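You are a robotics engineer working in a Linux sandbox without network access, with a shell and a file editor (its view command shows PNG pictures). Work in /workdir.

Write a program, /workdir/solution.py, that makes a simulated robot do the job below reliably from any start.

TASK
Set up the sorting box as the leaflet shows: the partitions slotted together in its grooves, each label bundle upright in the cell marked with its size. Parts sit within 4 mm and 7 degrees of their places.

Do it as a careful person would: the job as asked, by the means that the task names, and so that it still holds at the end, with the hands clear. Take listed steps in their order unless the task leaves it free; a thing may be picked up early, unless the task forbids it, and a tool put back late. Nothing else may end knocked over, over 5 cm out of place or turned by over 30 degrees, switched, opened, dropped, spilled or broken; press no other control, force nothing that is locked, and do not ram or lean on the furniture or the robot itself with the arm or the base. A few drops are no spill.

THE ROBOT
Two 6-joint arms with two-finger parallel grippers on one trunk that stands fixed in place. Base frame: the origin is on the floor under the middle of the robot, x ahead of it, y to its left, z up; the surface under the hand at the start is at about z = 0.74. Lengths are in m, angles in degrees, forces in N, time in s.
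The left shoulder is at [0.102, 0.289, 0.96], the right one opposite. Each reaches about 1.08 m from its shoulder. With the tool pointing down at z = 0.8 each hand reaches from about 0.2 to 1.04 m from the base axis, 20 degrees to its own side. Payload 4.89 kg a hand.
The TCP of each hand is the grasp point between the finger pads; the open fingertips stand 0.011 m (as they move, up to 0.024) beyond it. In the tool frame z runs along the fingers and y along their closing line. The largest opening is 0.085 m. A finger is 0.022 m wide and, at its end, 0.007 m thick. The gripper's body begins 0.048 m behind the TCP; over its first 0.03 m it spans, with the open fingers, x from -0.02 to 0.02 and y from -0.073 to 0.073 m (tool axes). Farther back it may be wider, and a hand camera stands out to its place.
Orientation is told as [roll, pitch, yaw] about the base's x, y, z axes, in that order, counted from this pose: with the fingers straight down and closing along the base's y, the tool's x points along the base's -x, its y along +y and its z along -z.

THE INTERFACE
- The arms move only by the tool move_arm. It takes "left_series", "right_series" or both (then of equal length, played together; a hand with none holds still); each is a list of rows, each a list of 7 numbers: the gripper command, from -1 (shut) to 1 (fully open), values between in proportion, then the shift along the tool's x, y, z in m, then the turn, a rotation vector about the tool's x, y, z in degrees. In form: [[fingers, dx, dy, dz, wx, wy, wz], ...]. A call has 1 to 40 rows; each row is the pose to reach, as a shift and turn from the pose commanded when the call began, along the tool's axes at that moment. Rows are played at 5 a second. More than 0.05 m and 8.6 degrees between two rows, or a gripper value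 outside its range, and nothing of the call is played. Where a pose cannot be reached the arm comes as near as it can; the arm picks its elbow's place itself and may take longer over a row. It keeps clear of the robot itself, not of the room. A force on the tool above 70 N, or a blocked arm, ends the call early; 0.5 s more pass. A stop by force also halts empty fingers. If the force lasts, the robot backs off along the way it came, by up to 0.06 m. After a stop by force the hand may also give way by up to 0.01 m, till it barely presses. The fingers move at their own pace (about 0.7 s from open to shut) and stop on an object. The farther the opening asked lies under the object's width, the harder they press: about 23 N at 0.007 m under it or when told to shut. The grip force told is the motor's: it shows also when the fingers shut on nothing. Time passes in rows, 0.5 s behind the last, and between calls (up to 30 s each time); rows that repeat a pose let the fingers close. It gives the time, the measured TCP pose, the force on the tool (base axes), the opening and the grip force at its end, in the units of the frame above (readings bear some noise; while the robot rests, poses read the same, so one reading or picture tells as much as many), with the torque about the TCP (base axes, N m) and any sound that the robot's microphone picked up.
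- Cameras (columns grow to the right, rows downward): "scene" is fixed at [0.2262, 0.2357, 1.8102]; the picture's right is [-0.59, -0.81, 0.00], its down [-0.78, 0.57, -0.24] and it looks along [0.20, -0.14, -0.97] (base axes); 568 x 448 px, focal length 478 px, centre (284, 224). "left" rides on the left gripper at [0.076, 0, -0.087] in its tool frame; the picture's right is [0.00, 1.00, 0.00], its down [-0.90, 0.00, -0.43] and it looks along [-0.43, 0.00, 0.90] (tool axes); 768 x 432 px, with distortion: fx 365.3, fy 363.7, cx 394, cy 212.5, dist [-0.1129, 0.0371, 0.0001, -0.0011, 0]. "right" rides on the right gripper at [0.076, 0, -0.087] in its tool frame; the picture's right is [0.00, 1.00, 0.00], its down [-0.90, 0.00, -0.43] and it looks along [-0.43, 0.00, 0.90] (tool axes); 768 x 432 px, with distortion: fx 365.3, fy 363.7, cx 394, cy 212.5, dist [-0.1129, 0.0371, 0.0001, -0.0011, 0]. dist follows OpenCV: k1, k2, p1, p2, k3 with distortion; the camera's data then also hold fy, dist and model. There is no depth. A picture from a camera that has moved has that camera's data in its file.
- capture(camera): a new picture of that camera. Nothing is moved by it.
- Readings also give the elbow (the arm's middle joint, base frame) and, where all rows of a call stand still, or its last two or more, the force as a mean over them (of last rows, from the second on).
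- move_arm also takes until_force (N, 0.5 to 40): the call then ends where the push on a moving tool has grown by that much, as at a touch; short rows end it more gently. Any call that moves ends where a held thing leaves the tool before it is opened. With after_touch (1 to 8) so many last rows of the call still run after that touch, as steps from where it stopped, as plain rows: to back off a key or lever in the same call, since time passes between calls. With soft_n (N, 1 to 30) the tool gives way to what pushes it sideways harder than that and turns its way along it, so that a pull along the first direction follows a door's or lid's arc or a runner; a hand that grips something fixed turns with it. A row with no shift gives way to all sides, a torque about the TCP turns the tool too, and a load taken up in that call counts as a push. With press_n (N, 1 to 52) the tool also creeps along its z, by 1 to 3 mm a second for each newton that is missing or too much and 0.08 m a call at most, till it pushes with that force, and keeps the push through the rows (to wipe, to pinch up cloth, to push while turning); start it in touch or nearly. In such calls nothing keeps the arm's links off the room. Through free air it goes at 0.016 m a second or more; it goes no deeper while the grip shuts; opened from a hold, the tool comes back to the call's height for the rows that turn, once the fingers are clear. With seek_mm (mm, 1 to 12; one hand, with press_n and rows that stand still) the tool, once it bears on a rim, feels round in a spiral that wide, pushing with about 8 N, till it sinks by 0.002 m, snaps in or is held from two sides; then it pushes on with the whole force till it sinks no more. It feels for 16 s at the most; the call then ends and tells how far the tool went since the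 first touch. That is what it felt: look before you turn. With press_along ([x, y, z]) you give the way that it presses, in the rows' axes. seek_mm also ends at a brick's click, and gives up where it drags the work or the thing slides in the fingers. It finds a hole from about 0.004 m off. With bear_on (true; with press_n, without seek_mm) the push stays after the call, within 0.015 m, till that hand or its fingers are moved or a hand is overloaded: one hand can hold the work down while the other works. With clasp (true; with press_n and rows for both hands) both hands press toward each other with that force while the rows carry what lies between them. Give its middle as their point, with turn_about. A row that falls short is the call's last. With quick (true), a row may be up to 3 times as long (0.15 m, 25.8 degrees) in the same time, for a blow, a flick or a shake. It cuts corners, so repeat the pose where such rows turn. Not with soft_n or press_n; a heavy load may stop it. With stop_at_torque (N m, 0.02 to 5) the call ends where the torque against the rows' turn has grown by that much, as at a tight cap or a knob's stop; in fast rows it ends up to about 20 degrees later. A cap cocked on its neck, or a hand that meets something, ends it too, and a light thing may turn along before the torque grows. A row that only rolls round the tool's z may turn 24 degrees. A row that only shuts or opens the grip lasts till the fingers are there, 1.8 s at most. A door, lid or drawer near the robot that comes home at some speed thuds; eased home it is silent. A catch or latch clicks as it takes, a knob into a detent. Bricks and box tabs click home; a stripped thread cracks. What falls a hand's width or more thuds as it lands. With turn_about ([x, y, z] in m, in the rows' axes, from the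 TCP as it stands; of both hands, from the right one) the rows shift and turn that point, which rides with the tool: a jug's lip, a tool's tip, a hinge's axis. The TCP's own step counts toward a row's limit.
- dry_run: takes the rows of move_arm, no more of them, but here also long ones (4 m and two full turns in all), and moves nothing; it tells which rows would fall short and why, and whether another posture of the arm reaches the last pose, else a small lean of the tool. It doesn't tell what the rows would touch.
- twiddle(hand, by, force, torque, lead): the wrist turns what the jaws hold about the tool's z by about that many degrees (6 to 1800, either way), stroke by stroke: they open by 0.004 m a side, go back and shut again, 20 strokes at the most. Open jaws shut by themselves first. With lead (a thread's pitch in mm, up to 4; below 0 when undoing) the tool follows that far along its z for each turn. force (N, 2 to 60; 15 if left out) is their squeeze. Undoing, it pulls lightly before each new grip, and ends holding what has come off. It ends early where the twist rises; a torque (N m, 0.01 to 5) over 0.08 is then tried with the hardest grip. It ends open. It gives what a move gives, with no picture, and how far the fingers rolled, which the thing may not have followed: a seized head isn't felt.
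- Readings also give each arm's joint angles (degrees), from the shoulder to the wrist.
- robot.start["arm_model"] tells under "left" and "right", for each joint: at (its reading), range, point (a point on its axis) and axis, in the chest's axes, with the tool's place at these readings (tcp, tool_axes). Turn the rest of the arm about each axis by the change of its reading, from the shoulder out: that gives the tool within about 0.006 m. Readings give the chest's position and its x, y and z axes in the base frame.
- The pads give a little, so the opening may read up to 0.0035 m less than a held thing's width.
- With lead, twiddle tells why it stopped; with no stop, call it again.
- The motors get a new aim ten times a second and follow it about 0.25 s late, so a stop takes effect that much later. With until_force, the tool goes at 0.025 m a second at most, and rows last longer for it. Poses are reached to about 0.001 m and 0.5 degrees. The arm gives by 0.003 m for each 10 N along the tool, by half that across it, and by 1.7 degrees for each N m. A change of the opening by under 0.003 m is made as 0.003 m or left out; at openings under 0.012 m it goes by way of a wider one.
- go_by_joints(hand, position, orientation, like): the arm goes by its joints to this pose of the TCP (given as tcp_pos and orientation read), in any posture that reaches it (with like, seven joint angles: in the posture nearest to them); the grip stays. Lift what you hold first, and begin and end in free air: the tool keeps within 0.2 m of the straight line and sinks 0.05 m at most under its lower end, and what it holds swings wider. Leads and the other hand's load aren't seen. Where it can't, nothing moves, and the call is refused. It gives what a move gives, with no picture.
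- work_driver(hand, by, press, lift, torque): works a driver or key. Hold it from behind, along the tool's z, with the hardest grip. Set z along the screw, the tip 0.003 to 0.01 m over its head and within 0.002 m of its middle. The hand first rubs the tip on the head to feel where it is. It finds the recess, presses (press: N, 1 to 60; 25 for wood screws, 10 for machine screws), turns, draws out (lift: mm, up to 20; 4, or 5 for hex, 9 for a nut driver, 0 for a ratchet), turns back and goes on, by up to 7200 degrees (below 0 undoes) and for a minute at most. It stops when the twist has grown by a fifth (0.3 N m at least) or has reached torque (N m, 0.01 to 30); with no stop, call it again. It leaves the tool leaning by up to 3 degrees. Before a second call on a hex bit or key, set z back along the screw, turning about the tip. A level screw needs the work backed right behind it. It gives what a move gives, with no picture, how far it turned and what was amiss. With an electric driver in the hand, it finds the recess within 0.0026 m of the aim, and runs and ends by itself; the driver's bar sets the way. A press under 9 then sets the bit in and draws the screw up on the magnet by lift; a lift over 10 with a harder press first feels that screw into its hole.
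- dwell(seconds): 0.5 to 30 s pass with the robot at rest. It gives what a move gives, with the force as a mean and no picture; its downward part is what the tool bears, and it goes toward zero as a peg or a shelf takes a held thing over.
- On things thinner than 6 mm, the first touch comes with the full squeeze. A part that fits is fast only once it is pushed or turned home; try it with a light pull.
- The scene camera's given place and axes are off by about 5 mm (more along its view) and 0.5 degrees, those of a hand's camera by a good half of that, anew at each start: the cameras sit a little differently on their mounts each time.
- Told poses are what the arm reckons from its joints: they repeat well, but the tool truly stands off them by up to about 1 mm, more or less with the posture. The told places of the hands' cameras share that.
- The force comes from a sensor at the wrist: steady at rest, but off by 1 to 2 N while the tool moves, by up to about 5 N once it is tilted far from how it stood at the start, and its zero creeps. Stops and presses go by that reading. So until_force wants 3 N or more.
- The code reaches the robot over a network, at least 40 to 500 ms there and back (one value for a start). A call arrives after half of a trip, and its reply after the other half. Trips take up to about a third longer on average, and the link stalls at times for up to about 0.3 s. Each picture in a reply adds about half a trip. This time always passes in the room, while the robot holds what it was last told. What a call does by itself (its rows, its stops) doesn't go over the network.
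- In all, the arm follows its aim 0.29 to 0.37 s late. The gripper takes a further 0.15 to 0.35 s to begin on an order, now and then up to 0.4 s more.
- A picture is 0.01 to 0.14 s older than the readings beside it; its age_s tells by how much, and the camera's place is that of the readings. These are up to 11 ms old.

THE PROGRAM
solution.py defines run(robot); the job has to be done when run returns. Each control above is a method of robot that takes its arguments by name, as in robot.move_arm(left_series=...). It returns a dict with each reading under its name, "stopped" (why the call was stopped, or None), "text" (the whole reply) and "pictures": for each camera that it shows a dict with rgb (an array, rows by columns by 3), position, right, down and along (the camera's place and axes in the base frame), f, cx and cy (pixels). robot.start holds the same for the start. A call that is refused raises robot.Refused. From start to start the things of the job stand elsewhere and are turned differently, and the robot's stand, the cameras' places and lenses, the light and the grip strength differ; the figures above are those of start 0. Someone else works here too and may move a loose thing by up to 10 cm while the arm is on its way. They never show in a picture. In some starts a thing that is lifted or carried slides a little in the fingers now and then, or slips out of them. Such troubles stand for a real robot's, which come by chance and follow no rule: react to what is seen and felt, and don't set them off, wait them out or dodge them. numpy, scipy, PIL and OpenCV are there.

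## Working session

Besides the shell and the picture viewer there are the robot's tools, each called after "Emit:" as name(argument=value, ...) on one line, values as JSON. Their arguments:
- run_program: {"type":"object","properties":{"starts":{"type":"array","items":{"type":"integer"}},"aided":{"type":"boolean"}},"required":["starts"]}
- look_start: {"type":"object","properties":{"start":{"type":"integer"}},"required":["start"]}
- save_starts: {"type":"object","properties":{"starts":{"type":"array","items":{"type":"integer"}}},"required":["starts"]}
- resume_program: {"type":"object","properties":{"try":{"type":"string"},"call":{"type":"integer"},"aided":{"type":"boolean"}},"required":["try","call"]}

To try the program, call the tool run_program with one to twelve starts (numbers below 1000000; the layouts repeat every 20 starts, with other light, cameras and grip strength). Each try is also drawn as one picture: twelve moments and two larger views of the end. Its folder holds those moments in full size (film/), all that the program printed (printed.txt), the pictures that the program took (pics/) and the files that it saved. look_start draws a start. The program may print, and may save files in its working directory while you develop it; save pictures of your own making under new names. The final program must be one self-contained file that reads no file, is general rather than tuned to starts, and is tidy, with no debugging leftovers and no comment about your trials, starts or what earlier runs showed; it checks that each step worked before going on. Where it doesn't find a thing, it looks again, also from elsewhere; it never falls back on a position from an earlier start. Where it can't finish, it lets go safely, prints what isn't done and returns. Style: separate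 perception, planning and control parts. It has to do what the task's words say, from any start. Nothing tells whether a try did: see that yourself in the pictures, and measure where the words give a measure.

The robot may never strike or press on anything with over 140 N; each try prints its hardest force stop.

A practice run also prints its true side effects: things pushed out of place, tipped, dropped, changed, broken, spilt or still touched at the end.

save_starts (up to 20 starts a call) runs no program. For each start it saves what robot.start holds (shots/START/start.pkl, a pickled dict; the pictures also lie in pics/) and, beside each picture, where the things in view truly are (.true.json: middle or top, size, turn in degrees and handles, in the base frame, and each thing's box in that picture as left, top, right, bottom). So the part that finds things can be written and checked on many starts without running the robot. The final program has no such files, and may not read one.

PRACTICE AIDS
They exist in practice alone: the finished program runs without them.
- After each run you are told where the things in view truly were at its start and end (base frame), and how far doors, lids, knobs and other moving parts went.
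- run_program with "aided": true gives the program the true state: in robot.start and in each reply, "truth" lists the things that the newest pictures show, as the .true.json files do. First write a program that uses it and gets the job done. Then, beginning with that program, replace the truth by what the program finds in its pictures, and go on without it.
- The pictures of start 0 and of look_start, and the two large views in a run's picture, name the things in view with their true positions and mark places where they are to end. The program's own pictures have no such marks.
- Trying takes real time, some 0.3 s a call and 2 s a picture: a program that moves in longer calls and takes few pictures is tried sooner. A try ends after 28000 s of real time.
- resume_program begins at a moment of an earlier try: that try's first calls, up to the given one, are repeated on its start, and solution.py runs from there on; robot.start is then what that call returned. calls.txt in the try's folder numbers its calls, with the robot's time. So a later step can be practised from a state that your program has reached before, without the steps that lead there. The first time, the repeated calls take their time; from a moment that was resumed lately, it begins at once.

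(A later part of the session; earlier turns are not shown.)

```bash
cd /workdir && cat src/50_control.py; ls runs/034_start357 runs/034_start355; cat runs/034_start357/printed.txt | head -40; cat dev/lg.sh
```

```text
# ======================================================================================
# Control
# ======================================================================================

class Mishap(Exception):
    """A step has not turned out as planned."""


class Arm:
    """One arm with its gripper and camera; aim is the pose that it was last told to take."""

    def __init__(self, robot, side):
        self.robot, self.side, self.camera = robot, side, Camera()
        self.part, self.grasp, self.has_lost_part = None, None, False
        self.read(robot.start)
        self.aim, self.grip = self.pose, FULL_OPENING
        self.first_posture = list(robot.start[f"{side}_joint angles"])

    def read(self, reply):
        angles = Rotation.from_euler("xyz", reply[f"{self.side}_orientation"], degrees=True)
        self.pose = pose(reply[f"{self.side}_tcp_pos"], angles.as_matrix() @ TOOL_DOWN)
        self.opening = min(reply[f"{self.side}_opening"], FULL_OPENING)
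        if self.part and self.opening < PLATE / 2:
            self.has_lost_part = True

    def catch_up(self):
        """Reads the arm anew: a hard stop of the other one may have moved it."""
        self.read(self.robot.dwell(seconds=0.5))
        if gap(self.aim, self.pose)[0] > 3 * MM:
            self.aim = self.pose

    @property
    def solid(self):
        return self.pose, gripper_blocks(self.opening)

    @property
    def load(self):
        """The held part at its present place."""
        return self.part.at(self.pose @ self.grasp.hold)

    def hold(self, part, grasp=None):
        """Notes what the hand holds from now on."""
        for thing, held in ((self.part, False), (part, True)):
            if thing:
                thing.held = held
        self.part, self.grasp, self.has_lost_part = part, grasp, False

    # ---- rows

    def path(self, targets, step, degrees):
        """Poses from the aim through the targets, the way round that keeps the wrist in its range."""
        def state(tool):
            lean, yaw = lean_and_yaw(tool)
            unwound = arm_heading(tool, self.side) + wrist_angle(tool, self.side)
            return np.r_[tool[:3, 3], lean, unwound + wrapped(yaw - unwound)]

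        states = []
        for start, end in itertools.pairwise(map(state, (self.aim, *targets))):
            shift, lean, yaw = map(np.linalg.norm, np.split(end - start, (3, 6)))
            count = max(shift / step, (lean + yaw) / degrees)
            states += list(np.linspace(start, end, int(np.ceil(count)) + 1)[1:])
        return [pose(s[:3], turn(s[3:6], 1) @ tool_rotation(s[6])) for s in states]

    def series(self, poses):
        """Poses as the rows of a call; their turn goes on smoothly beyond half a circle."""
        twists = [to_twist(inverse(self.aim) @ p) for p in poses]
        for before, twist in itertools.pairwise(twists):
            if np.linalg.norm(twist[3:] - before[3:]) > np.pi:
                twist[3:] -= 2 * np.pi * unit(twist[3:])
        fingers = 2 * float(self.grip) / FULL_OPENING - 1
        rows = [[fingers, *twist[:3].tolist(), *np.degrees(twist[3:]).tolist()] for twist in twists]
        return {f"{self.side}_series": rows}

    def play(self, poses, **options):
        """Sends poses as rows. Tells whether the hand got to the last one unhindered."""
        for first in range(0, len(poses), 21):
            batch = poses[first:first + 21]
            reply = self.robot.move_arm(**self.series(batch), **options)
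            self.read(reply)
            distance, angle = gap(batch[-1], self.pose)
            hindered = reply["stopped"] or distance > 0.02 or angle > 5
            self.aim = self.pose if hindered else batch[-1]
            slipped = "left the tool" in (reply["stopped"] or "")
            if self.part and (slipped or self.has_lost_part):
                raise Mishap(f"the {self.part.name} has slipped from the grasp")
            if reply["stopped"] and not slipped and "until_force" not in options:
                raise Mishap(f"the {self.side} arm was stopped on its way")
            if hindered:
                return False
        self.aim = self.aim @ from_twist(0.15 * to_twist(inverse(self.aim) @ self.pose))
        return distance < 3 * MM and angle < 2

    # ---- motions

    def move(self, *targets, step=0.04, degrees=8, **options):
        return self.play(self.path(targets, step, degrees) + [targets[-1]] * 2, **options)

    def feel(self, *targets, step=3 * MM, force=5):
        """Moves slowly and stops at a touch. Tells whether it got there without one."""
        return self.move(*targets, step=step, degrees=1.5, until_force=force)

    def stops_to(self, target, height):
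        """Up to the height, across, and down to the target."""
        return [raised(p, max(0, height - p[2, 3])) for p in (self.aim, target)] + [target]

    def travel(self, target, height=0):
        """Goes through free air, and makes up for the drift of a long way. Tells if it got there."""
        arrived = self.move(*self.stops_to(target, height))
        if 2 * MM < gap(self.pose, target)[0] < 0.02:
            self.aim = pose(self.pose[:3, 3], self.aim[:3, :3])
            arrived = self.move(target)
        return arrived

    def unwind(self, target):
        """Goes to a pose by its joints, into the posture that it had at the start."""
        angles = Rotation.from_matrix(target[:3, :3] @ TOOL_DOWN).as_euler("xyz", degrees=True)
        try:
            self.read(self.robot.go_by_joints(hand=self.side, position=target[:3, 3].tolist(),
                                              orientation=angles.tolist(), like=self.first_posture))
        except self.robot.Refused:
            raise Mishap(f"the {self.side} arm is stuck") from None
        self.aim = self.pose

    def reaches(self, target, height=0):
        """Whether the arm could travel to a pose; nothing moves."""
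        poses = self.path(self.stops_to(target, height), 0.1, 30) + [target]
        return "fall short" not in self.robot.dry_run(**self.series(poses))["text"]

    def rise(self, height):
        """Goes straight up to a height, gently at first."""
        for top, step in ((min(height, self.aim[2, 3] + 0.02), 0.005), (height, 0.02)):
            if top > self.aim[2, 3] + 2 * MM:
                self.move(raised(self.aim, top - self.aim[2, 3]), step=step)

        self.grip = min(opening, FULL_OPENING)
        self.play([self.aim] * 5)

    def let_go(self, opening, distance=APPROACH):
        """Opens and draws the fingers back."""
        self.hold(None)
        self.set_grip(opening)
        self.move(backed(self.aim, distance), step=0.01)

    def close_on(self, place, grasp):
        """Brings the open fingers round a part in this pose and shuts them. Tells if they have it."""
        tool = place @ inverse(grasp.hold)
        touched = not self.feel(backed(tool, -grasp.sink), step=4 * MM)
        if gap(self.pose, tool)[0] < 2.5 * MM + grasp.sink:
            if touched or grasp.sink:    # as they shut, the fingertips are to bear down only lightly
                swing = lowest_point(tool, grasp.opening) - lowest_point(tool, grasp.width)
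                self.move(backed(self.aim, swing - 1.5 * MM))
            self.set_grip(0)
            if max(grasp.width - 5 * MM, PLATE / 2) < self.opening < grasp.width + 4 * MM:
                return True
        self.let_go(grasp.opening)
        return False


runs/034_start355:
calls.txt
caps.pkl
dbg_001_stock.jpg
dbg_002_track.jpg
dbg_003_fallen.jpg
dbg_004_track.jpg
dbg_005_track.jpg
dbg_006_track.jpg
dbg_007_track.jpg
dbg_008_track.jpg
dbg_009_stock.jpg
dbg_010_track.jpg
dbg_011_stock.jpg
dbg_012_track.jpg
dbg_013_stock.jpg
dbg_014_track.jpg
dbg_015_stock.jpg
dbg_016_track.jpg
dbg_017_stock.jpg
dbg_018_track.jpg
dbg_019_stock.jpg
dbg_020_track.jpg
dbg_021_stock.jpg
dbg_022_track.jpg
dbg_023_stock.jpg
dbg_024_track.jpg
dbg_025_stock.jpg
dbg_026_track.jpg
dbg_027_stock.jpg
dbg_028_track.jpg
dbg_029_stock.jpg
dbg_030_track.jpg
dbg_031_stock.jpg
dbg_032_track.jpg
dbg_033_stock.jpg
dbg_034_track.jpg
dbg_035_stock.jpg
dbg_036_track.jpg
dbg_037_stock.jpg
dbg_038_track.jpg
dbg_039_stock.jpg
dbg_040_track.jpg
dbg_041_stock.jpg
dbg_042_track.jpg
dbg_043_stock.jpg
dbg_044_track.jpg
dbg_045_stock.jpg
dbg_046_track.jpg
dbg_047_stock.jpg
film
film.png
fits.pkl
log.txt
pics
printed.txt
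solution.py
states.pkl

runs/034_start357:
calls.txt
caps.pkl
dbg_001_stock.jpg
dbg_002_track.jpg
dbg_003_fallen.jpg
dbg_004_fallen.jpg
dbg_005_track.jpg
dbg_006_fallen.jpg
dbg_007_held.jpg
dbg_008_held.jpg
dbg_009_held.jpg
dbg_010_track.jpg
dbg_011_track.jpg
dbg_012_fallen.jpg
dbg_013_fallen.jpg
dbg_014_track.jpg
dbg_015_stock.jpg
dbg_016_track.jpg
dbg_017_fallen.jpg
dbg_018_stock.jpg
dbg_019_track.jpg
dbg_020_fallen.jpg
dbg_021_fallen.jpg
dbg_022_fallen.jpg
dbg_023_fallen.jpg
dbg_024_fallen.jpg
dbg_025_fallen.jpg
dbg_026_fallen.jpg
dbg_027_fallen.jpg
dbg_028_fallen.jpg
dbg_029_fallen.jpg
dbg_030_fallen.jpg
dbg_031_fallen.jpg
dbg_032_fallen.jpg
dbg_033_fallen.jpg
dbg_034_fallen.jpg
dbg_035_fallen.jpg
dbg_036_fallen.jpg
dbg_037_fallen.jpg
dbg_038_fallen.jpg
dbg_039_fallen.jpg
dbg_040_fallen.jpg
film
film.png
fits.pkl
log.txt
pics
printed.txt
solution.py
states.pkl
SABOTAGE long partition lift 0.52
Trying again: the long partition has slipped from the grasp.
SABOTAGE left cross partition carry 0.26
Trying again: the left cross partition has slipped from the grasp.
Trying again: there is no room to take the left cross partition.
The long partition is not to be found.
Giving up: the long partition could not be put in.
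Not in place: long partition, left cross partition, right cross partition, bundle S, bundle M, bundle L, bundle XL, bundle XXL, bundle XXXL
calls 367 pics 132 cpu 261
#!/bin/bash
# condensed log: lg.sh dir [from_time] [to_time]   (env P = pattern, W = width)
awk -v a=${2:-0} -v b=${3:-99999} '$1>=a && $1<=b' $1/log.txt | grep -E "${P:-stopped|search|held vs|track|plan|release|MISHAP|> |calib|sound|stock|dry|reach}" | sed -E 's/ +/ /g; s/\[ /[/g; s/ \]/]/g; s/ partition//; s/bundle //; s/stopped in row ([0-9]+) \([a-z ]+\): the /STOP\1 /' | uniq | cut -c1-${W:-160}
```

```bash
cd /workdir && cat src/35_search.py; cat dev/debug.py
```

```text
class Matcher:
    """Rates poses of a shape by how well its colours match some pictures, or over how large an area."""

    def __init__(self, views, shape, others, by_area=False):
        self.views, self.shape, self.others = views, shape, others
        self.rate = self.coverage if by_area else self.match
        self.depths = [view.depth_map(view.hands + [other.solid for other in others]) for view in views]
        for view, depth in zip(views, self.depths):    # a twin's colours tell nothing
            twins = view.depth_map([other.solid for other in others if other.shape is shape])
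            depth[np.isfinite(twins) & (twins <= depth)] = 0
        self.random = np.random.default_rng(0)

    @staticmethod
    def look_up(view, depth, local):
        """Columns and rows of points, and whether nothing known stands in front of them."""
        pixels = view.pixels(local)
        inside = view.contains(pixels, 1)
        columns, rows = np.moveaxis(np.where(inside[..., None], pixels + 0.5, 0).astype(int), -1, 0)
        return columns, rows, inside & (depth[rows // 4, columns // 4] > local[..., 2] - 3 * MM)

    def tally(self, poses):
        """For each pose the evidence for its colours, and the areas of it that are seen and hidden."""
        if len(poses) > 2000:
            return np.hstack([self.tally(poses[k:k + 2000]) for k in range(0, len(poses), 2000)])
        spots, normals = self.shape.spots.astype(np.float32), self.shape.spot_normals.astype(np.float32)
        sums = np.zeros((3, len(poses)))
        for view, depth in zip(self.views, self.depths):
            relative = (inverse(view.pose) @ poses).astype(np.float32)
            turned = relative[:, :3, :3].transpose(0, 2, 1)
            local = spots @ turned + relative[:, None, :3, 3]
            facing = np.maximum(-((normals @ turned) * unit(local)).sum(-1) - 0.1, 0)
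            columns, rows, seen = self.look_up(view, depth, local)
            evidence = view.evidence[rows, columns, self.shape.spot_colours] / np.float32(100)
            sums += [(facing * share).sum(1) for share in (seen * evidence, seen, ~seen)]
        return sums

    def match(self, poses):
        """From 1 for a full match to -1; what cannot be seen draws the rating towards 0."""
        evidence, seen, hidden = self.tally(poses)
        return evidence / (seen + 0.15 * hidden + 1e-6)

    def coverage(self, poses):
        """How much of the pictures each pose accounts for."""
        evidence, seen, _ = self.tally(poses)
        return evidence - 0.3 * seen

    def likely(self, places, radius, anywhere):
        """Which places have the shape's main colours close by in most pictures that show them.

        Unless anywhere is set, colours do not count where a known thing lies in the picture.
        """
        votes, counts = np.zeros(len(places)), np.zeros(len(places))
        for view, depth in zip(self.views, self.depths):
            local = apply(inverse(view.pose), places)
            columns, rows, seen = self.look_up(view, depth, local)
            free = (np.isinf(depth) | anywhere).repeat(4, 0).repeat(4, 1)[:view.height, :view.width]
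            close = seen.copy()
            for colour in self.shape.main_colours:
                mask = cv2.medianBlur(((view.evidence[..., colour] > 30) & free).astype(np.uint8), 3)
                distance = cv2.distanceTransform(1 - mask, cv2.DIST_L2, 3)
                close &= distance[rows, columns] * local[:, 2] / view.focal[0] < radius
            votes += close
            counts += seen
        return (votes >= 0.6 * counts) & (votes >= min(2, len(self.views)))

    def climb(self, poses, spreads, rounds=10, keep=3):
        """Improves poses by random steps that shrink, and drops the weaker ones on the way."""
        centre = pose(self.shape.middle)
        for scale in np.geomspace(1, 0.15, rounds):
            twists = self.random.normal(size=(len(poses), 40, 6)) * spreads * scale
            twists *= self.random.random(twists.shape) < 0.6
            twists[:, 0] = 0
            steps = np.tile(np.eye(4), (len(poses) * 40, 1, 1))
            steps[:, :3, :3] = Rotation.from_rotvec(twists[..., 3:].reshape(-1, 3)).as_matrix()
            steps[:, :3, 3] = twists[..., :3].reshape(-1, 3)
            trials = poses[:, None] @ centre @ steps.reshape(-1, 40, 4, 4) @ inverse(centre)
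            ratings = self.rate(trials.reshape(-1, 4, 4)).reshape(-1, 40)
            order = np.argsort(-ratings.max(1))[:max(keep, int(len(poses) * 0.75))]
            poses = trials[order, ratings.argmax(1)[order]]
        return poses[:keep]

    def collides(self, thing):
        """Whether a part in this pose would share its room with the table or a known thing."""
        points = apply(thing.pose, thing.shape.skin)
        return points[:, 2].min() < TABLE_HEIGHT - 5 * MM or any(
            distance_to(*other.solid, points).min() < -4 * MM
            or other.shape is thing.shape and np.linalg.norm(other.middle - thing.middle) < 8 * MM
            for other in self.others)

    def quality(self, thing):
        """Joins the match of colours and the support of edges; about 1 for a right pose."""
        if thing.shape is not BOX and self.collides(thing):
            return 0.0
        support, count = edge_support(self.views, thing, self.others)
        colours = self.match(thing.pose[None])[0]
        return (0.5 * colours + 0.7 * support - 0.1) * min(1, count / 40)

    def best(self, thing, poses, spreads):
        """Fits each pose to the edges. Gives the best one as a thing, and its quality."""
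        fits = []
        for trial in map(thing.at, poses):
            refine(self.views, {trial: spreads}, self.others)
            fits.append((trial, self.quality(trial)))
        return max(fits, key=lambda fit: fit[1])

    def best_of_many(self, thing, poses, starts, keep):
        """Like best, for rough guesses by the thousand: only the good and distinct ones go on."""
        if not len(poses):
            return None, 0.0
        ranked, chosen = poses[np.argsort(-self.rate(poses))[:60 * starts]], []
        while len(ranked) and len(chosen) < starts:
            chosen.append(ranked[0])
            near = np.linalg.norm(ranked[:, :3, 3] - ranked[0, :3, 3], axis=1) < 0.015
            alike = np.abs(np.einsum("kij,ij->kj", ranked[:, :3, :3], ranked[0, :3, :3])).min(1) > 0.94
            ranked = ranked[~(near & alike)]
        poses = self.climb(np.array(chosen), self.shape.play, keep=keep)
        if self.shape is CROSS:    # only the edges of its tab tell which way up it is
            poses = [*poses, *(poses @ UPSIDE_DOWN)]
        return self.best(thing, poses, self.shape.play)

    def polish(self, thing, quality):
        """Gets a fit off neighbouring edges, by fitting anew from poses all round it."""
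        play = self.shape.play
        steps = [from_twist(size * step) for size in (0.6, -0.6, 1.5, -1.5) for step in np.diag(play)]
        for _ in range(3 if quality > POSSIBLE else 0):
            found = self.best(thing, thing.pose @ np.array(steps), play)
            if found[1] < quality + 0.02:
                break
            thing, quality = found
        return thing, quality


def settled_poses(shape, rotations, places, ground):
    """The shape in each rotation, lowered over each place (x, y) until it meets the ground."""
    outline = np.vstack([shape.corners, shape.skin[::len(shape.skin) // 40]]) - shape.middle
    poses = np.tile(np.eye(4), (len(rotations), len(places), 1, 1))
    for batch, rotation in zip(poses, rotations):
        points = outline @ rotation.T
        heights = (ground(places[:, None] + points[:, :2]) - points[:, 2]).max(-1)
        batch[:, :3, :3] = rotation
        batch[:, :3, 3] = np.c_[places, np.broadcast_to(heights, len(places))] - rotation @ shape.middle
    return poses.reshape(-1, 4, 4)


def search(views, thing, others, area, level):
    """Looks all over an area for a thing that rests on a level. Gives it and its quality."""
    matcher, shape = Matcher(views, thing.shape, others), thing.shape
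    places = grid(area, 10 * MM if shape is BOX else 7 * MM).reshape(-1, 2)
    radius = max(0.025, np.ptp(shape.corners[:, 1]) * 0.6)
    places = places[matcher.likely(np.c_[places, np.full(len(places), level + 0.02)], radius, False)]
    places = places[matcher.random.permutation(len(places))[:900]]
    yaws = range(0, 360 if shape is BOX else 180, 15 if thing.is_bundle else 10)
    rotations = [turn(Z, yaw) @ rest for rest in shape.rests for yaw in yaws]
    return matcher.best_of_many(thing, settled_poses(shape, rotations, places, lambda _: level), 24, 5)


def search_fallen(views, thing, others, area, level):
    """Looks for a thing that may lie in any way on or among the others. Gives it and its quality."""
    matcher, shape = Matcher(views, thing.shape, others, by_area=True), thing.shape
    cells = grid(np.add(area, [[-0.08], [0.08]]), 2 * MM)
    floor, sky = np.dstack([cells, np.full(cells.shape[:2], level)]), np.r_[np.mean(area, 0), level + 10]
    hits = np.min([np.minimum(first_hit(*other.solid, sky, floor), 1) for other in others], axis=0)
    relief = cv2.erode(level + 10 * (1 - hits), np.ones((3, 3)))

    def ground(points):
        return relief[tuple(np.moveaxis((points - cells[0, 0]) / (2 * MM) + 0.5, -1, 0).astype(int))]

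    rotations = [*Rotation.random(500, random_state=0).as_matrix(),
                 *(turn(Z, yaw) @ rest for rest in shape.rests for yaw in range(0, 180, 10))]
    poses = settled_poses(shape, rotations, grid(area, 7 * MM).reshape(-1, 2), ground)
    likely = matcher.likely(poses[:, :3, :3] @ shape.middle + poses[:, :3, 3], 0.012, True)
    return matcher.polish(*matcher.best_of_many(thing, poses[likely], 60, 12))


def search_swung(views, load, others, pivot):
    """Looks for a held part that has swung, mostly about the pivot's y. Gives it and its quality."""
    matcher = Matcher(views, load.shape, others, by_area=True)
    twists = matcher.random.normal(size=(4000, 6)) * spread(4, (10, 35, 10))
    poses = pivot @ np.array([from_twist(twist) for twist in twists]) @ inverse(pivot) @ load.pose
    return matcher.polish(*matcher.best_of_many(load, poses, 30, 8))


def follow(views, thing, others, spreads):
    """Finds a thing again close to its pose. Gives it and its quality."""
    matcher = Matcher(views, thing.shape, others)
    found, quality = matcher.best(thing, [thing.pose], spreads)
    if quality < SURE:
        other = matcher.best(thing, matcher.climb(np.tile(thing.pose, (6, 1, 1)), spreads), spreads)
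        found, quality = other if other[1] > quality + 0.1 else (found, quality)
    if 0.4 < quality < FAIR and edge_support(views, found, others)[0] > 0.76:
        quality = FAIR    # glare and shadow spoil the colours, but leave the edges
    return found, quality


def legibility(views, thing, others):
    """Evidence that the thing's marks are where its pose puts them; below 0 if they are not."""
    evidence = 0.0
    for view, (points, normal, ink) in itertools.product(views, thing.shape.marks):
        points = apply(thing.pose, points)
        sight = view.eye - points.mean(0)
        facing = unit(sight) @ thing.pose[:3, :3] @ normal
        if facing > 0.25 and view.sees(thing, points[::len(points) // 12], others).mean() > 0.85:
            colours = np.log(view.colours_at(view.project(points)).clip(1))
            if thing.is_bundle:    # print is dark
                contrast = -colours.max(-1)
            else:    # a slot shows whatever is behind it
                contrast = np.abs(colours - np.median(colours, axis=0)).max(-1)
            likeness = contrast @ ink / np.sqrt(len(ink) * (contrast.var() + 0.03 ** 2))
            evidence += (likeness - 0.3) * facing ** 2 / (sight @ sight)
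    return evidence


def follow_lengthwise(views, thing, others, spreads):
    """Like follow, for a long thing: its fit may catch on wrong edges at its ends, so its marks count too."""
    starts = [thing.at(thing.pose @ pose(X * shift * MM)) for shift in (0, -3, 3, -6, 6)]
    fits = [follow(views, start, others, spreads) for start in starts]
    return max(fits, key=lambda fit: fit[1] + legibility(views, fit[0], others) / 400)


def right_way_round(views, part, others):
    """The part's pose, or one with much the same outline that its marks bear out clearly better."""
    def merit(trial):
        shift = np.linalg.norm(trial.middle - part.middle)
        at_most_turned_round = shift < 1 * MM and trial.pose[:, 2] @ part.pose[:, 2] > 0
        credit = 0.3 * (trial is part) + 2.7 * at_most_turned_round - shift / (2 * MM)
        return legibility(views, trial, others) + credit

    return max([part, *(part.at(part.pose @ alias) for alias in part.shape.aliases)], key=merit).pose




# ---------------------------------------------------------------- development hooks
import time as _time, pickle as _pickle, traceback as _tb
np.set_printoptions(precision=1, suppress=True, linewidth=200)
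_LOG = open("log.txt", "w"); _N = [0]; _JOB = [None]; _T = [0.0]; _CALLS = []
def _log(*a): print("%6.1f" % _T[0], *a, file=_LOG, flush=True)
def _tw(p):
    t = to_twist(p); return "%s %s" % (t[:3] * 1e3, np.degrees(t[3:]))
def _draw(views, things, tag):
    ims = []
    for view in views:
        im = np.clip(view.image, 0, 255).astype(np.uint8)[:, :, ::-1].copy()
        for t in things:
            if t is None or t.pose is None: continue
            _, p, _ = visible_edges(view, t, _JOB[0].scene.others(t))
            for u in view.project(p): cv2.circle(im, tuple(np.round(u * 16).astype(int)), 8, (255, 0, 255), -1, cv2.LINE_AA, 4)
        ims.append(im[::-1, ::-1])
    while len(ims) % 2: ims.append(ims[0] * 0)
    _N[0] += 1
    cv2.imwrite("dbg_%03d_%s.jpg" % (_N[0], tag), np.vstack([np.hstack(ims[i:i + 2]) for i in range(0, len(ims), 2)]))
    return "dbg%d" % _N[0]
def _wrap(owner, name, after=None, before=None):
    f = getattr(owner, name) if not isinstance(owner, dict) else owner[name]
    def g(*a, **k):
        if before: before(*a, **k)
        r = f(*a, **k)
        if after: after(r, *a, **k)
        return r
    if isinstance(owner, dict): owner[name] = g
    else: setattr(owner, name, g)
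def _keep(kind, r, views, thing, others, *rest):
    _CALLS.append(dict(kind=kind, t=_T[0], views=[(v.n, v.pose, v.hands, v.camera.gains) for v in views], name=thing.name, racked=thing.shape in RACKED.values(), pose=thing.pose,
                       others=[(o.name, o.shape is HOLDERS[LONG], o.pose) for o in others], rest=rest, found=r[0] and r[0].pose, q=r[1]))
_G = globals()
_wrap(_G, "follow", lambda r, v, t, *a: (_log("   follow", t.name, "q%.2f" % r[1], _tw(inverse(t.pose) @ r[0].pose)), _keep("follow", r, v, t, *a)))
_wrap(_G, "search", lambda r, v, t, *a: (_log("   search", t.name, "q%.2f" % r[1], r[0] and _tw(r[0].pose)), _keep("search", r, v, t, *a)))
_wrap(_G, "search_fallen", lambda r, v, t, *a: (_log("   search_fallen", t.name, "q%.2f" % r[1], r[0] and _tw(r[0].pose), _draw(v, [r[0]], "fallen")), _keep("fallen", r, v, t, *a)))
_wrap(Planner, "move", lambda r, s, p: _log("  plan", s.side, p.name, r and ("grasp", _tw(r.grasp.hold), round(r.grasp.width * 1e3), round(r.grasp.opening * 1e3), "cost %.1f" % r.grasp.cost, r.rest is not None and _tw(r.rest))))
_wrap(_G, "release_height", lambda r, *a: _log("  release height %.1f" % (r * 1e3)))
_wrap(Scene, "calibrate", lambda r, s, v: _log("  calibrate", r, "fix", _tw(v[0].camera.fix), "box", _tw(s.box.pose), edge_support(v, s.box, s.others(s.box))))
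_wrap(Scene, "take_stock", lambda r, s, v: _log("  stock", _draw(v, [s.box] + s.others(s.box), "stock"), "missing", [p.name for p in s.parts if p.pose is None]))
_wrap(Scene, "track_held", lambda r, s, v, p, c: _log("  held vs seat", r, _tw(inverse(s.seat_of(p)) @ p.pose), _draw(v, [s.box, p], "held")))
_wrap(Scene, "track", lambda r, s, v, p, *a: len(v) <= 4 and p.pose is not None and _log("  track", p.name, r, "seated", s.is_seated(p), _tw(inverse(s.seat_of(p)) @ p.pose), _draw(v, [p], "track") if len(v) <= 2 or not r else ""))
_STATES = []
def _state(s, p):
    sc = s.scene; _STATES.append(dict(t=_T[0], side=s.side, part=p.name, box=sc.box.pose, parts=[q.pose for q in sc.parts], holders=[(h.shape is HOLDERS[LONG], h.pose) for h in sc.holders], overview=[(v.n, v.pose, v.hands, v.camera.gains) for v in sc.overview]))
_wrap(Planner, "move", None, _state)
_wrap(Lookout, "view", lambda r, s, *a: setattr(r, "n", s.robot.n))
_wrap(Mishap, "__init__", None, lambda s, *a: _log("MISHAP", *a))
for _o, _ns in ((Job, ("pick", "insert", "set_down", "fetch", "put_aside", "hand_over", "recover", "finish")), (Lookout, ("survey", "look_at", "look_round", "search_for", "inspect"))):
    for _n in _ns:
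        _wrap(_o, _n, None, (lambda n: lambda s, *a, **k: _log(">", n, *[x.name if isinstance(x, Thing) else x.side for x in a if isinstance(x, (Thing, Arm))]))(_n))
_SAB = {}; _PLAN = {}; _PHASE = [None]
def _sabotage(arm, k):
    """_PLAN[name] = (phase, share): opens the fingers on the way."""
    if arm.side != "left" or not arm.part or arm.part.name not in _PLAN: return False
    phase, share = _PLAN[arm.part.name]; rows = k["left_series"]
    if phase == "lift":
        if _PHASE[0] == "insert" or abs(rows[-1][3]) < 0.04: return False
        rng = np.random.default_rng(int(share * 1e6)); off = np.clip(rng.normal(0, 1, 6), -1.8, 1.8) * (0.003, 0.003, 0, 2, 2, 3)
        rows = [[r[0], *(np.array(r[1:]) + off).tolist()] for r in rows]
    elif _PHASE[0] != "insert" or (phase == "entry") != ("until_force" in k): return False
    del _PLAN[arm.part.name]; n = max(1, int(len(rows) * share)); wide = 2 * (arm.grasp.width + 0.012) / FULL_OPENING - 1
    tail = (rows + [rows[-1]] * 5)[n:n + 4]
    k["left_series"] = rows[:n] + [[wide, *r[1:]] for r in tail] + [[wide, *tail[-1][1:]]] * 3 + [[-1, *tail[-1][1:]]] * 6
    k.pop("until_force", None); print("SABOTAGE", arm.part.name, phase, round(share, 2)); return True
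def _plan_sabotage(robot):
    rng = np.random.default_rng(int(abs(sum(robot.start["left_tcp_pos"]) + sum(robot.start["right_tcp_pos"])) * 1e4) + _SAB.get("seed", 0))
    for part in parts_in_order():
        if rng.random() < _SAB.get("bundle" if part.is_bundle else "partition", 0):
            _PLAN[part.name] = ("lift" if rng.random() < _SAB.get("lift", 0) else "entry" if rng.random() < _SAB.get("entry", 0) else "carry", rng.uniform(*_SAB.get("share", (0, 0.8))))
    if rng.random() < _SAB.get("box", 0):
        _MOVES[parts_in_order()[rng.integers(9)].name] = turn(Z, rng.uniform(0, 360)) @ X * rng.choice([0.008, 0.015, 0.025, 0.048, 0.07, 0.1])
_MOVES = {}
def _fake_move(job):
    shift = _MOVES.pop(job.arm.part.name, None)
    if shift is not None:
        job.scene.move_box(shifted(job.scene.box.pose, shift)); print("SABOTAGE box belief", job.arm.part.name, shift * 1e3); _log("SABOTAGE box belief", shift * 1e3)
_wrap(Job, "insert", None, _fake_move)
_wrap(Job, "insert", None, lambda s: _PHASE.__setitem__(0, "insert"))
_wrap(Job, "advance", None, lambda s, p: _PHASE.__setitem__(0, None))
_wrap(Job, "recover", None, lambda s: _PHASE.__setitem__(0, None))
def _stop(s, p):
    if "stop" in _SAB and s.scene.parts.index(p) >= _SAB["stop"] and all(map(s.scene.is_seated, s.scene.parts[:_SAB["stop"]])): raise GiveUp("test ends")
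_wrap(Job, "advance", None, _stop)
_UNWOUND = set()
def _unwind(s, arm):
    if _SAB.get("unwind") and _T[0] > 60 and arm.side not in _UNWOUND and gap(arm.aim, PARKING[arm.side])[0] > 0.1:
        _UNWOUND.add(arm.side); arm.unwind(PARKING[arm.side]); print("UNWOUND", arm.side, _tw(inverse(PARKING[arm.side]) @ arm.pose))
_wrap(Lookout, "park", None, _unwind)
class _Robot:
    def go_by_joints(s, **k):
        s.n += 1; r = s.r.go_by_joints(**k); _T[0] = r["time"]; _log("     #%d go_by_joints" % s.n, k["hand"], r[k["hand"] + "_joint angles"], r["stopped"]); return r
    def dwell(s, **k):
        s.n += 1; r = s.r.dwell(**k); _T[0] = r["time"]; return r
    def __init__(s, robot): s.r = robot; s.start = robot.start; s.Refused = robot.Refused; s.n = 0; s.caps = []
    def __getattr__(s, name): return getattr(s.r, name)
    def capture(s, **k):
        s.n += 1; r = s.r.capture(**k); j = _JOB[0]
        s.caps.append(dict(n=s.n, side=k["camera"], hands=[(a.pose, a.opening) for a in (j.arm, j.helper)]))
        _log("     #%d capture" % s.n, k["camera"]); return r
    def dry_run(s, **k):
        s.n += 1; r = s.r.dry_run(**k)
        if "fall short" in r["text"]: _log("     #%d dry" % s.n, r["text"][:150])
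        return r
    def move_arm(s, **k):
        side = "left" if "left_series" in k else "right"; arm = _JOB[0].arm if side == "left" else _JOB[0].helper
        dropped = _sabotage(arm, k)
        s.n += 1; r = s.r.move_arm(**k); _T[0] = r["time"]
        if dropped: r["stopped"] = "SABOTAGE drop"
        row = np.array(k[side + "_series"][-1]); aim = arm.aim @ from_twist(np.r_[row[1:4], np.radians(row[4:])]); arm.read(r)
        _log("     #%d %s rows %d%s at" % (s.n, side[0], len(k[side + "_series"]), " feel" * ("until_force" in k)), arm.pose[:3, 3] * 1e3, "off", _tw(inverse(aim) @ arm.pose), "op %.1f" % (arm.opening * 1e3),
             "F", np.array(r[side + "_contact_force"]), "j7 %.0f" % r[side + "_joint angles"][-1], (r["stopped"] or "")[:70], *["%s: %s" % (key, str(r[key])[:80]) for key in r if "sound" in key or "reach" in key or "heard" in key])
        return r
_wrap(Job, "__init__", lambda r, s, *a: _JOB.__setitem__(0, s))
_run = run
def run(robot):
    t0 = _time.process_time(); robot = _Robot(robot); _plan_sabotage(robot)
    try: _run(robot)
    except Exception: print(_tb.format_exc()[-1500:])
    _pickle.dump(robot.caps, open("caps.pkl", "wb")); _pickle.dump(_CALLS, open("fits.pkl", "wb")); _pickle.dump(_STATES, open("states.pkl", "wb"))
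    print("calls", robot.n, "pics", len(robot.caps), "cpu %.0f" % (_time.process_time() - t0))
```

```bash
cd /workdir && grep -vE "#[0-9]+ " runs/034_start357/log.txt | sed -E 's/ +/ /g' | cut -c1-170 | sed -n 30,110p
```

```text
 96.0 > look_round long partition
 116.2 follow box q0.79 [ 0.2 0.2 -0. ] [-0. 0. -0.]
 116.2 search_fallen long partition q0.24 [472.7 99.7 819.4] [ -19.6 -125.3 43.4] dbg3
 116.2 follow long partition q0.88 [-13.7 3. -1.7] [ 6.3 2.1 -0.5]
 116.2 plan left long partition ('grasp', '[ 0. 0. 44.4] [180. 0. 0.]', 3, 23, 'cost 3.5', False)
 116.2 > pick left long partition
 142.4 MISHAP the long partition has slipped from the grasp
 142.4 > recover
 144.9 > look_round long partition
 164.0 follow box q0.81 [-0.1 0.1 0. ] [-0. 0. -0.]
 164.0 search_fallen long partition q0.86 [561.7 178.5 791.8] [-122.7 131.3 -0.1] dbg4
 164.0 follow long partition q0.68 [-1.1 -7.6 -4.7] [-6.4 -1.3 -3.2]
 164.0 > fetch long partition
 164.0 > look_at long partition
 184.3 follow long partition q0.89 [ 1. -0.2 -0. ] [-0.4 0.2 -0. ]
 184.3 track long partition False seated False [-173.2 80.8 30.7] [-179.8 6.1 0.1] dbg5
 184.3 > look_round long partition
 203.9 follow box q0.78 [-0.1 0.2 0. ] [-0. -0. 0.]
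 203.9 search_fallen long partition q1.02 [561.1 167.1 791.8] [-123. 131.4 0.3] dbg6
 203.9 follow long partition q0.87 [-0.1 -0.1 0. ] [-0.3 -0. -0.1]
 203.9 plan left long partition ('grasp', '[ 0. 0. 44.4] [ 0. 180. 0.]', 3, 23, 'cost 4.2', False)
 203.9 > pick left long partition
 228.8 > insert
 241.3 follow box q0.89 [-0. 0.2 -0. ] [-0. 0. 0.]
 241.3 follow long partition q0.94 [-0.5 0.7 -0. ] [-0.1 0.3 -0.2]
 241.3 follow long partition q0.94 [ 2.6 0.7 -0. ] [-0.1 0.3 -0.2]
 241.3 follow long partition q0.95 [-3.1 0.7 -0.1] [-0.1 0.3 -0.2]
 241.3 follow long partition q0.94 [ 5.5 0.7 -0. ] [-0.1 0.3 -0.2]
 241.3 follow long partition q0.92 [-3.6 0.7 -0.3] [-0.1 0.1 -0.2]
 241.3 held vs seat True [-1.8 0.5 47.5] [-0.1 3.7 -0.4] dbg7
 246.5 follow box q0.87 [ 0.8 -0.1 -0. ] [-0. 0. 0.2]
 246.5 follow long partition q0.98 [ 0.2 0. -0. ] [-0. -0.1 0. ]
 246.5 follow long partition q0.95 [ 2.1 -0. -0. ] [-0. -0.1 0. ]
 246.5 follow long partition q0.98 [-2.8 0. -0. ] [-0. -0.1 0. ]
 246.5 follow long partition q0.81 [-0.1 0. 0. ] [-0. -0. 0.]
 246.5 follow long partition q0.98 [-5.8 0.1 0. ] [ 0.1 -0.1 0. ]
 246.5 held vs seat True [ 0.1 0.1 33.1] [ 0.4 3.4 -0.1] dbg8
 250.8 follow box q0.87 [ 0.2 -0. -0. ] [-0. 0. 0.]
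 250.8 follow long partition q0.90 [ 0.1 -0. 0. ] [-0. 0.1 -0. ]
 250.8 follow long partition q0.89 [ 3.3 -0. 0. ] [-0.2 0. 0. ]
 250.8 follow long partition q0.90 [-2.9 -0. 0. ] [-0. 0.1 -0. ]
 250.8 follow long partition q0.86 [ 9.1 -0.1 -0. ] [-0.1 0.1 -0.1]
 250.8 follow long partition q0.84 [-2.6 -0. -0. ] [-0. 0.1 -0. ]
 250.8 held vs seat True [ 0.3 -0.2 27.4] [-0.2 -0. -0.1] dbg9
 250.8 release height 0.0
 264.4 follow box q0.88 [-0.1 0.1 -0. ] [-0. 0. 0.]
 264.4 follow long partition q0.94 [-0.2 -0.2 0.1] [-0.1 -0. 0.1]
 264.4 track long partition True seated True [ 0.1 -0.2 0.1] [-0.1 -0. 0.1] dbg10
 264.4 > fetch left cross partition
 264.4 > look_at left cross partition
 281.6 follow left cross partition q0.95 [-0.4 -0.1 0.1] [-0.4 0. 0.1]
 281.6 track left cross partition False seated False [-74.8 140.6 -11.3] [ 0.1 0.4 89.8] dbg11
 281.6 > look_round left cross partition
 301.3 follow box q0.83 [-0. -0.2 -0. ] [ 0. -0. 0.]
 301.3 search_fallen left cross partition q0.82 [405.9 168.8 783.7] [ 126.3 -126.5 0.3] dbg12
 301.3 follow left cross partition q0.82 [-0.2 0.1 -0.5] [-0. -0. -0.1]
 301.3 plan left left cross partition ('grasp', '[ 0. 0. 59.4] [180. 0. 0.]', 3, 23, 'cost 0.2', False)
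 301.3 > pick left left cross partition
 324.0 > insert
 328.6 MISHAP the left cross partition has slipped from the grasp
 328.6 > recover
 331.0 > look_round left cross partition
 350.8 follow box q0.90 [-0. 0.1 -0. ] [-0. 0. -0.1]
 350.8 search_fallen left cross partition q1.00 [428.5 133.3 750.9] [59.3 83.2 83. ] dbg13
 350.8 follow left cross partition q0.00 [-1. 0.8 -1.2] [ 0.7 1.2 -2.1]
 350.8 > fetch left cross partition
 350.8 > look_at left cross partition
 368.4 follow left cross partition q1.03 [-0.1 0.9 -0.3] [ 1.1 -0. 1. ]
 368.4 track left cross partition True seated False [ 52.6 -104.8 -9. ] [ 77.7 -56.6 -54. ] dbg14
 368.4 plan left left cross partition None
 374.0 plan right left cross partition None
 374.0 MISHAP there is no room to take the left cross partition
 374.0 > recover
 383.4 > survey
 410.7 follow box q0.95 [-0.2 0.1 0. ] [ 0. 0. -0.]
 410.7 follow bundle XXL q0.70 [-0.1 0. -0. ] [0. 0.1 0.2]
 410.7 follow bundle XL q0.80 [-0. -0.1 0. ] [0.1 0. 0.1]
 410.7 follow bundle L q0.88 [ 0.2 -0. 0.1] [-0. -0.2 -0. ]
 410.7 follow bundle M q0.84 [ 0. 0.1 -0.2] [ 0. 0. -0.3]
 410.7 follow right cross partition q0.93 [ 0.2 -0.6 0.3] [-0.8 -0.1 -1.3]
 410.7 follow left cross partition q0.78 [-0.3 -0.1 -0. ] [-0.3 0. -0. ]
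```

View /workdir/runs/034_start357/dbg_017_fallen.jpg

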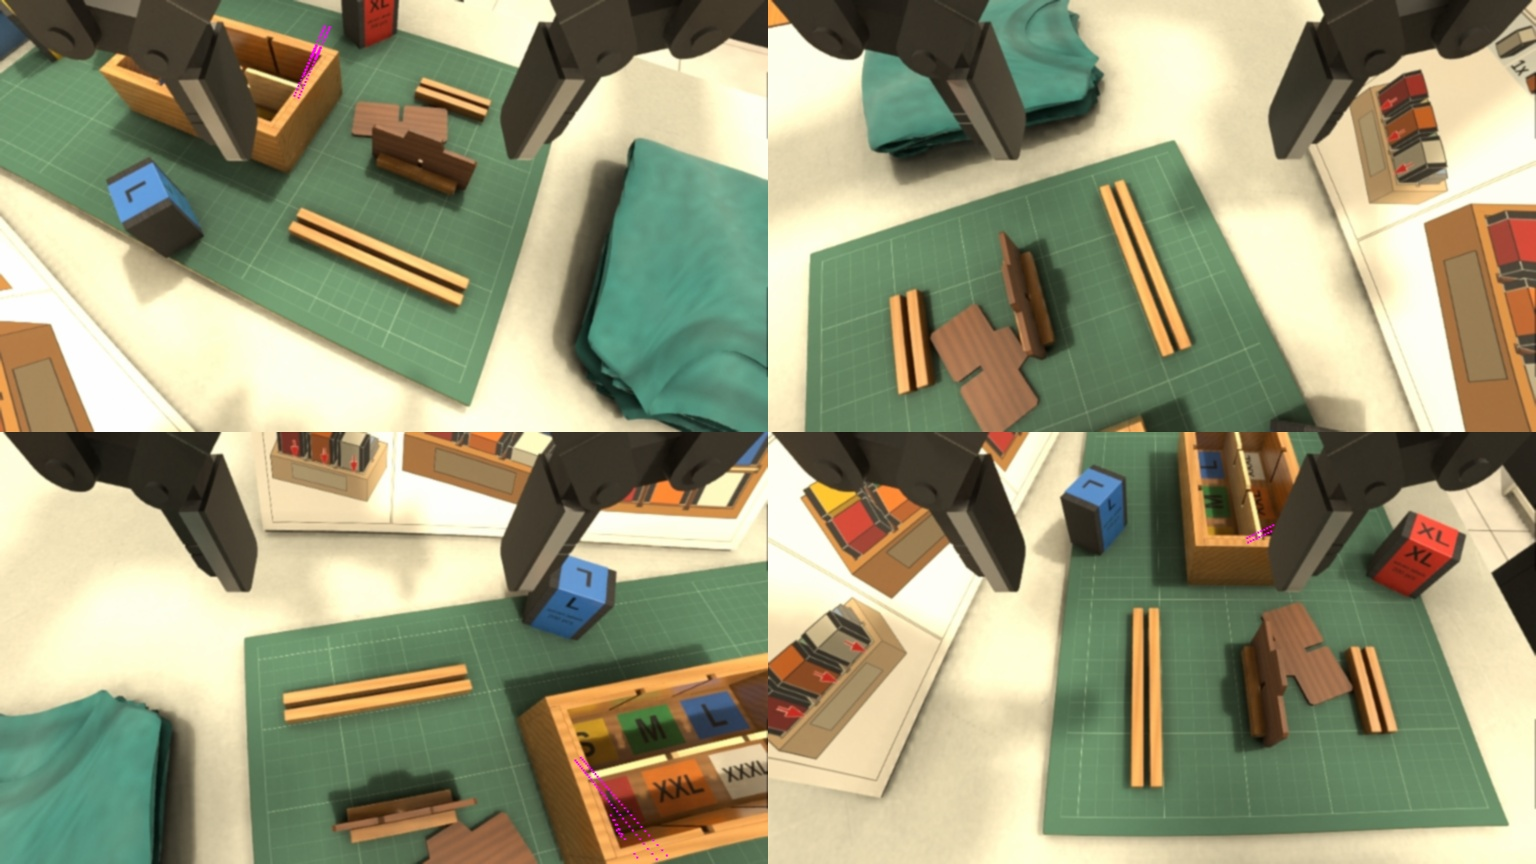

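```bash
cd /workdir && grep -vE "#[0-9]+ " runs/034_start357/log.txt | sed -E 's/ +/ /g' | cut -c1-170 | sed -n 110,170p
```

```text
 410.7 follow left cross partition q0.78 [-0.3 -0.1 -0. ] [-0.3 0. -0. ]
 410.7 follow long partition q0.38 [0.1 0. 0. ] [ 0.1 -0.1 0.1]
 410.7 follow bundle S q0.15 [ 0.4 -1.4 4. ] [-0.2 0.9 -0.4]
 410.7 follow bundle XXXL q0.10 [1.2 1.1 1. ] [-0.2 -1.9 -0.1]
 410.7 follow long partition q0.38 [ 0.2 -0.1 0.1] [ 0. -0.1 0.2]
 410.7 search bundle S q0.48 [ 486.1 -202.6 771. ] [-12.7 0.2 -16. ]
 410.7 search bundle XXXL q0.28 [190.1 7.4 784.3] [-30.3 92. 90.6]
 410.7 search long partition q0.65 [556.7 169.3 748.8] [ 0.1 0. 90.1]
 410.7 search long partition q0.53 [549.4 148.1 748.7] [-8.8 -3.2 87.5]
 410.7 stock dbg15 missing ['bundle XXXL']
 410.7 > fetch long partition
 410.7 > look_at long partition
 445.1 follow long partition q0.05 [1.3 0.7 0.1] [ 0.2 -0. -0.1]
 445.1 track long partition False seated False [164.5 -75.8 -12.2] [ 0.1 0.1 -0. ] dbg16
 445.1 > look_round long partition
 464.7 follow box q0.70 [ 0.4 -0.3 -0. ] [-0. -0. 0.]
 464.7 search_fallen long partition q0.25 [467.8 93.5 835.4] [ -4.8 -112.1 32.9] dbg17
 464.7 follow long partition q0.22 [ 0.2 -0.1 -2.3] [-0.6 -1.2 0.2]
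 464.7 > search_for long partition
 464.7 > survey
 498.5 follow box q0.91 [-0.5 0.3 0. ] [ 0. 0. -0.]
 498.5 follow bundle XXL q0.70 [-0. 0. 0.1] [ 0.1 -0. -0. ]
 498.5 follow bundle XL q0.79 [-0. 0. 0.] [ 0. -0. -0.1]
 498.5 follow bundle L q0.89 [-0.1 -0.1 -0.1] [-0.1 0.1 0.2]
 498.5 follow bundle M q0.82 [ 0.1 0. -0. ] [ 0. -0.1 -0. ]
 498.5 follow bundle S q0.43 [0.4 0.5 0.7] [-4.3 -1.4 -2.2]
 498.5 follow right cross partition q0.92 [-0.1 -0. 0. ] [ 0. -0. 0.1]
 498.5 follow left cross partition q0.72 [ 0. -0.2 -0. ] [-0.1 -0. 0.1]
 498.5 follow bundle S q0.14 [-0. -1.3 3.5] [-0.1 1.9 -0.5]
 498.5 follow bundle XXXL q0.11 [1.2 1. 1.1] [-0.1 -1.7 -0.1]
 498.5 follow long partition q0.36 [ 0.1 -0.2 0.1] [-0.2 0.1 0.2]
 498.5 search bundle S q0.34 [ 488.1 -204. 766. ] [-9.6 -0.7 -6.7]
 498.5 search bundle XXXL q0.32 [180.7 24.1 772.1] [-50.5 95.9 94.9]
 498.5 search long partition q0.61 [556.3 168.9 749.4] [-0. 0.1 89.9]
 498.5 search long partition q0.52 [747.5 90.4 751.3] [-23. -8.6 64.9]
 498.5 stock dbg18 missing ['bundle S', 'bundle XXXL']
 498.5 > look_at long partition
 533.1 follow long partition q0.37 [6. 0.3 0.9] [-10.3 -0. 0.2]
 533.1 track long partition False seated False [164.1 -75.4 -11.6] [ 0.2 0.2 -0.2] dbg19
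 533.1 > look_round long partition
 552.5 follow box q0.70 [-0. -0.2 -0. ] [ 0. 0. -0.]
 552.5 search_fallen long partition q0.23 [502.7 71.7 854.9] [ -12.1 -107.2 58.9] dbg20
 552.5 follow long partition q0.14 [ -0.9 -3.3 -10. ] [-9.7 -0.1 0.1]
 573.7 search_fallen long partition q0.53 [512. 2.9 816.2] [114.5 114.9 23.1] dbg21
 599.4 search_fallen long partition q0.25 [449.9 44.9 868.1] [119.1 39.9 67. ] dbg22
 621.3 search_fallen long partition q0.33 [454.9 -74.1 820.6] [ 4. -172.3 9. ] dbg23
 639.3 search_fallen long partition q0.11 [ 418.7 -329.9 814.4] [-15.5 -76.7 29.3] dbg24
 658.0 search_fallen long partition q0.23 [545.7 174.5 819. ] [132.9 -44.1 -72.1] dbg25
 675.7 search_fallen long partition q0.26 [417.7 -14.4 862.2] [-18.3 81.3 -9.9] dbg26
 693.9 search_fallen long partition q0.42 [462.6 107.4 852.3] [ 108.9 -18.7 -100.8] dbg27
 711.9 search_fallen long partition q0.30 [441.8 -61.3 852. ] [-122.2 23.3 78.6] dbg28
 728.9 search_fallen long partition q0.43 [ 445.4 -327.1 825.3] [ -8.7 -126.2 47.1] dbg29
 748.0 search_fallen long partition q0.22 [424.1 194.2 824.4] [ 12.8 122.7 -43.4] dbg30
 765.0 search_fallen long partition q0.27 [507. -58.8 825. ] [129.6 27.9 90.6] dbg31
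 784.0 search_fallen long partition q0.31 [564.7 68.1 854.1] [ 7.7 -82.6 62.6] dbg32
 804.2 search_fallen long partition q0.38 [524.6 -59.9 863.4] [ 71.5 -106.6 9.8] dbg33
 822.3 search_fallen long partition q0.20 [ 677.8 -171.1 817.3] [-1.1 96.5 8.9] dbg34
 838.7 search_fallen long partition q0.08 [530.4 177.8 798.6] [ 98.4 -20.7 -116.4] dbg35
 855.8 search_fallen long partition q0.04 [170.1 90.1 794.1] [-155.7 -8.2 18.3] dbg36
 872.4 search_fallen long partition q0.11 [181.1 63.9 812.3] [-22. -78.6 19.4] dbg37
 889.2 search_fallen long partition q0.00 [ 317.3 -201.1 765. ] [153.3 11.9 12.4] dbg38
```

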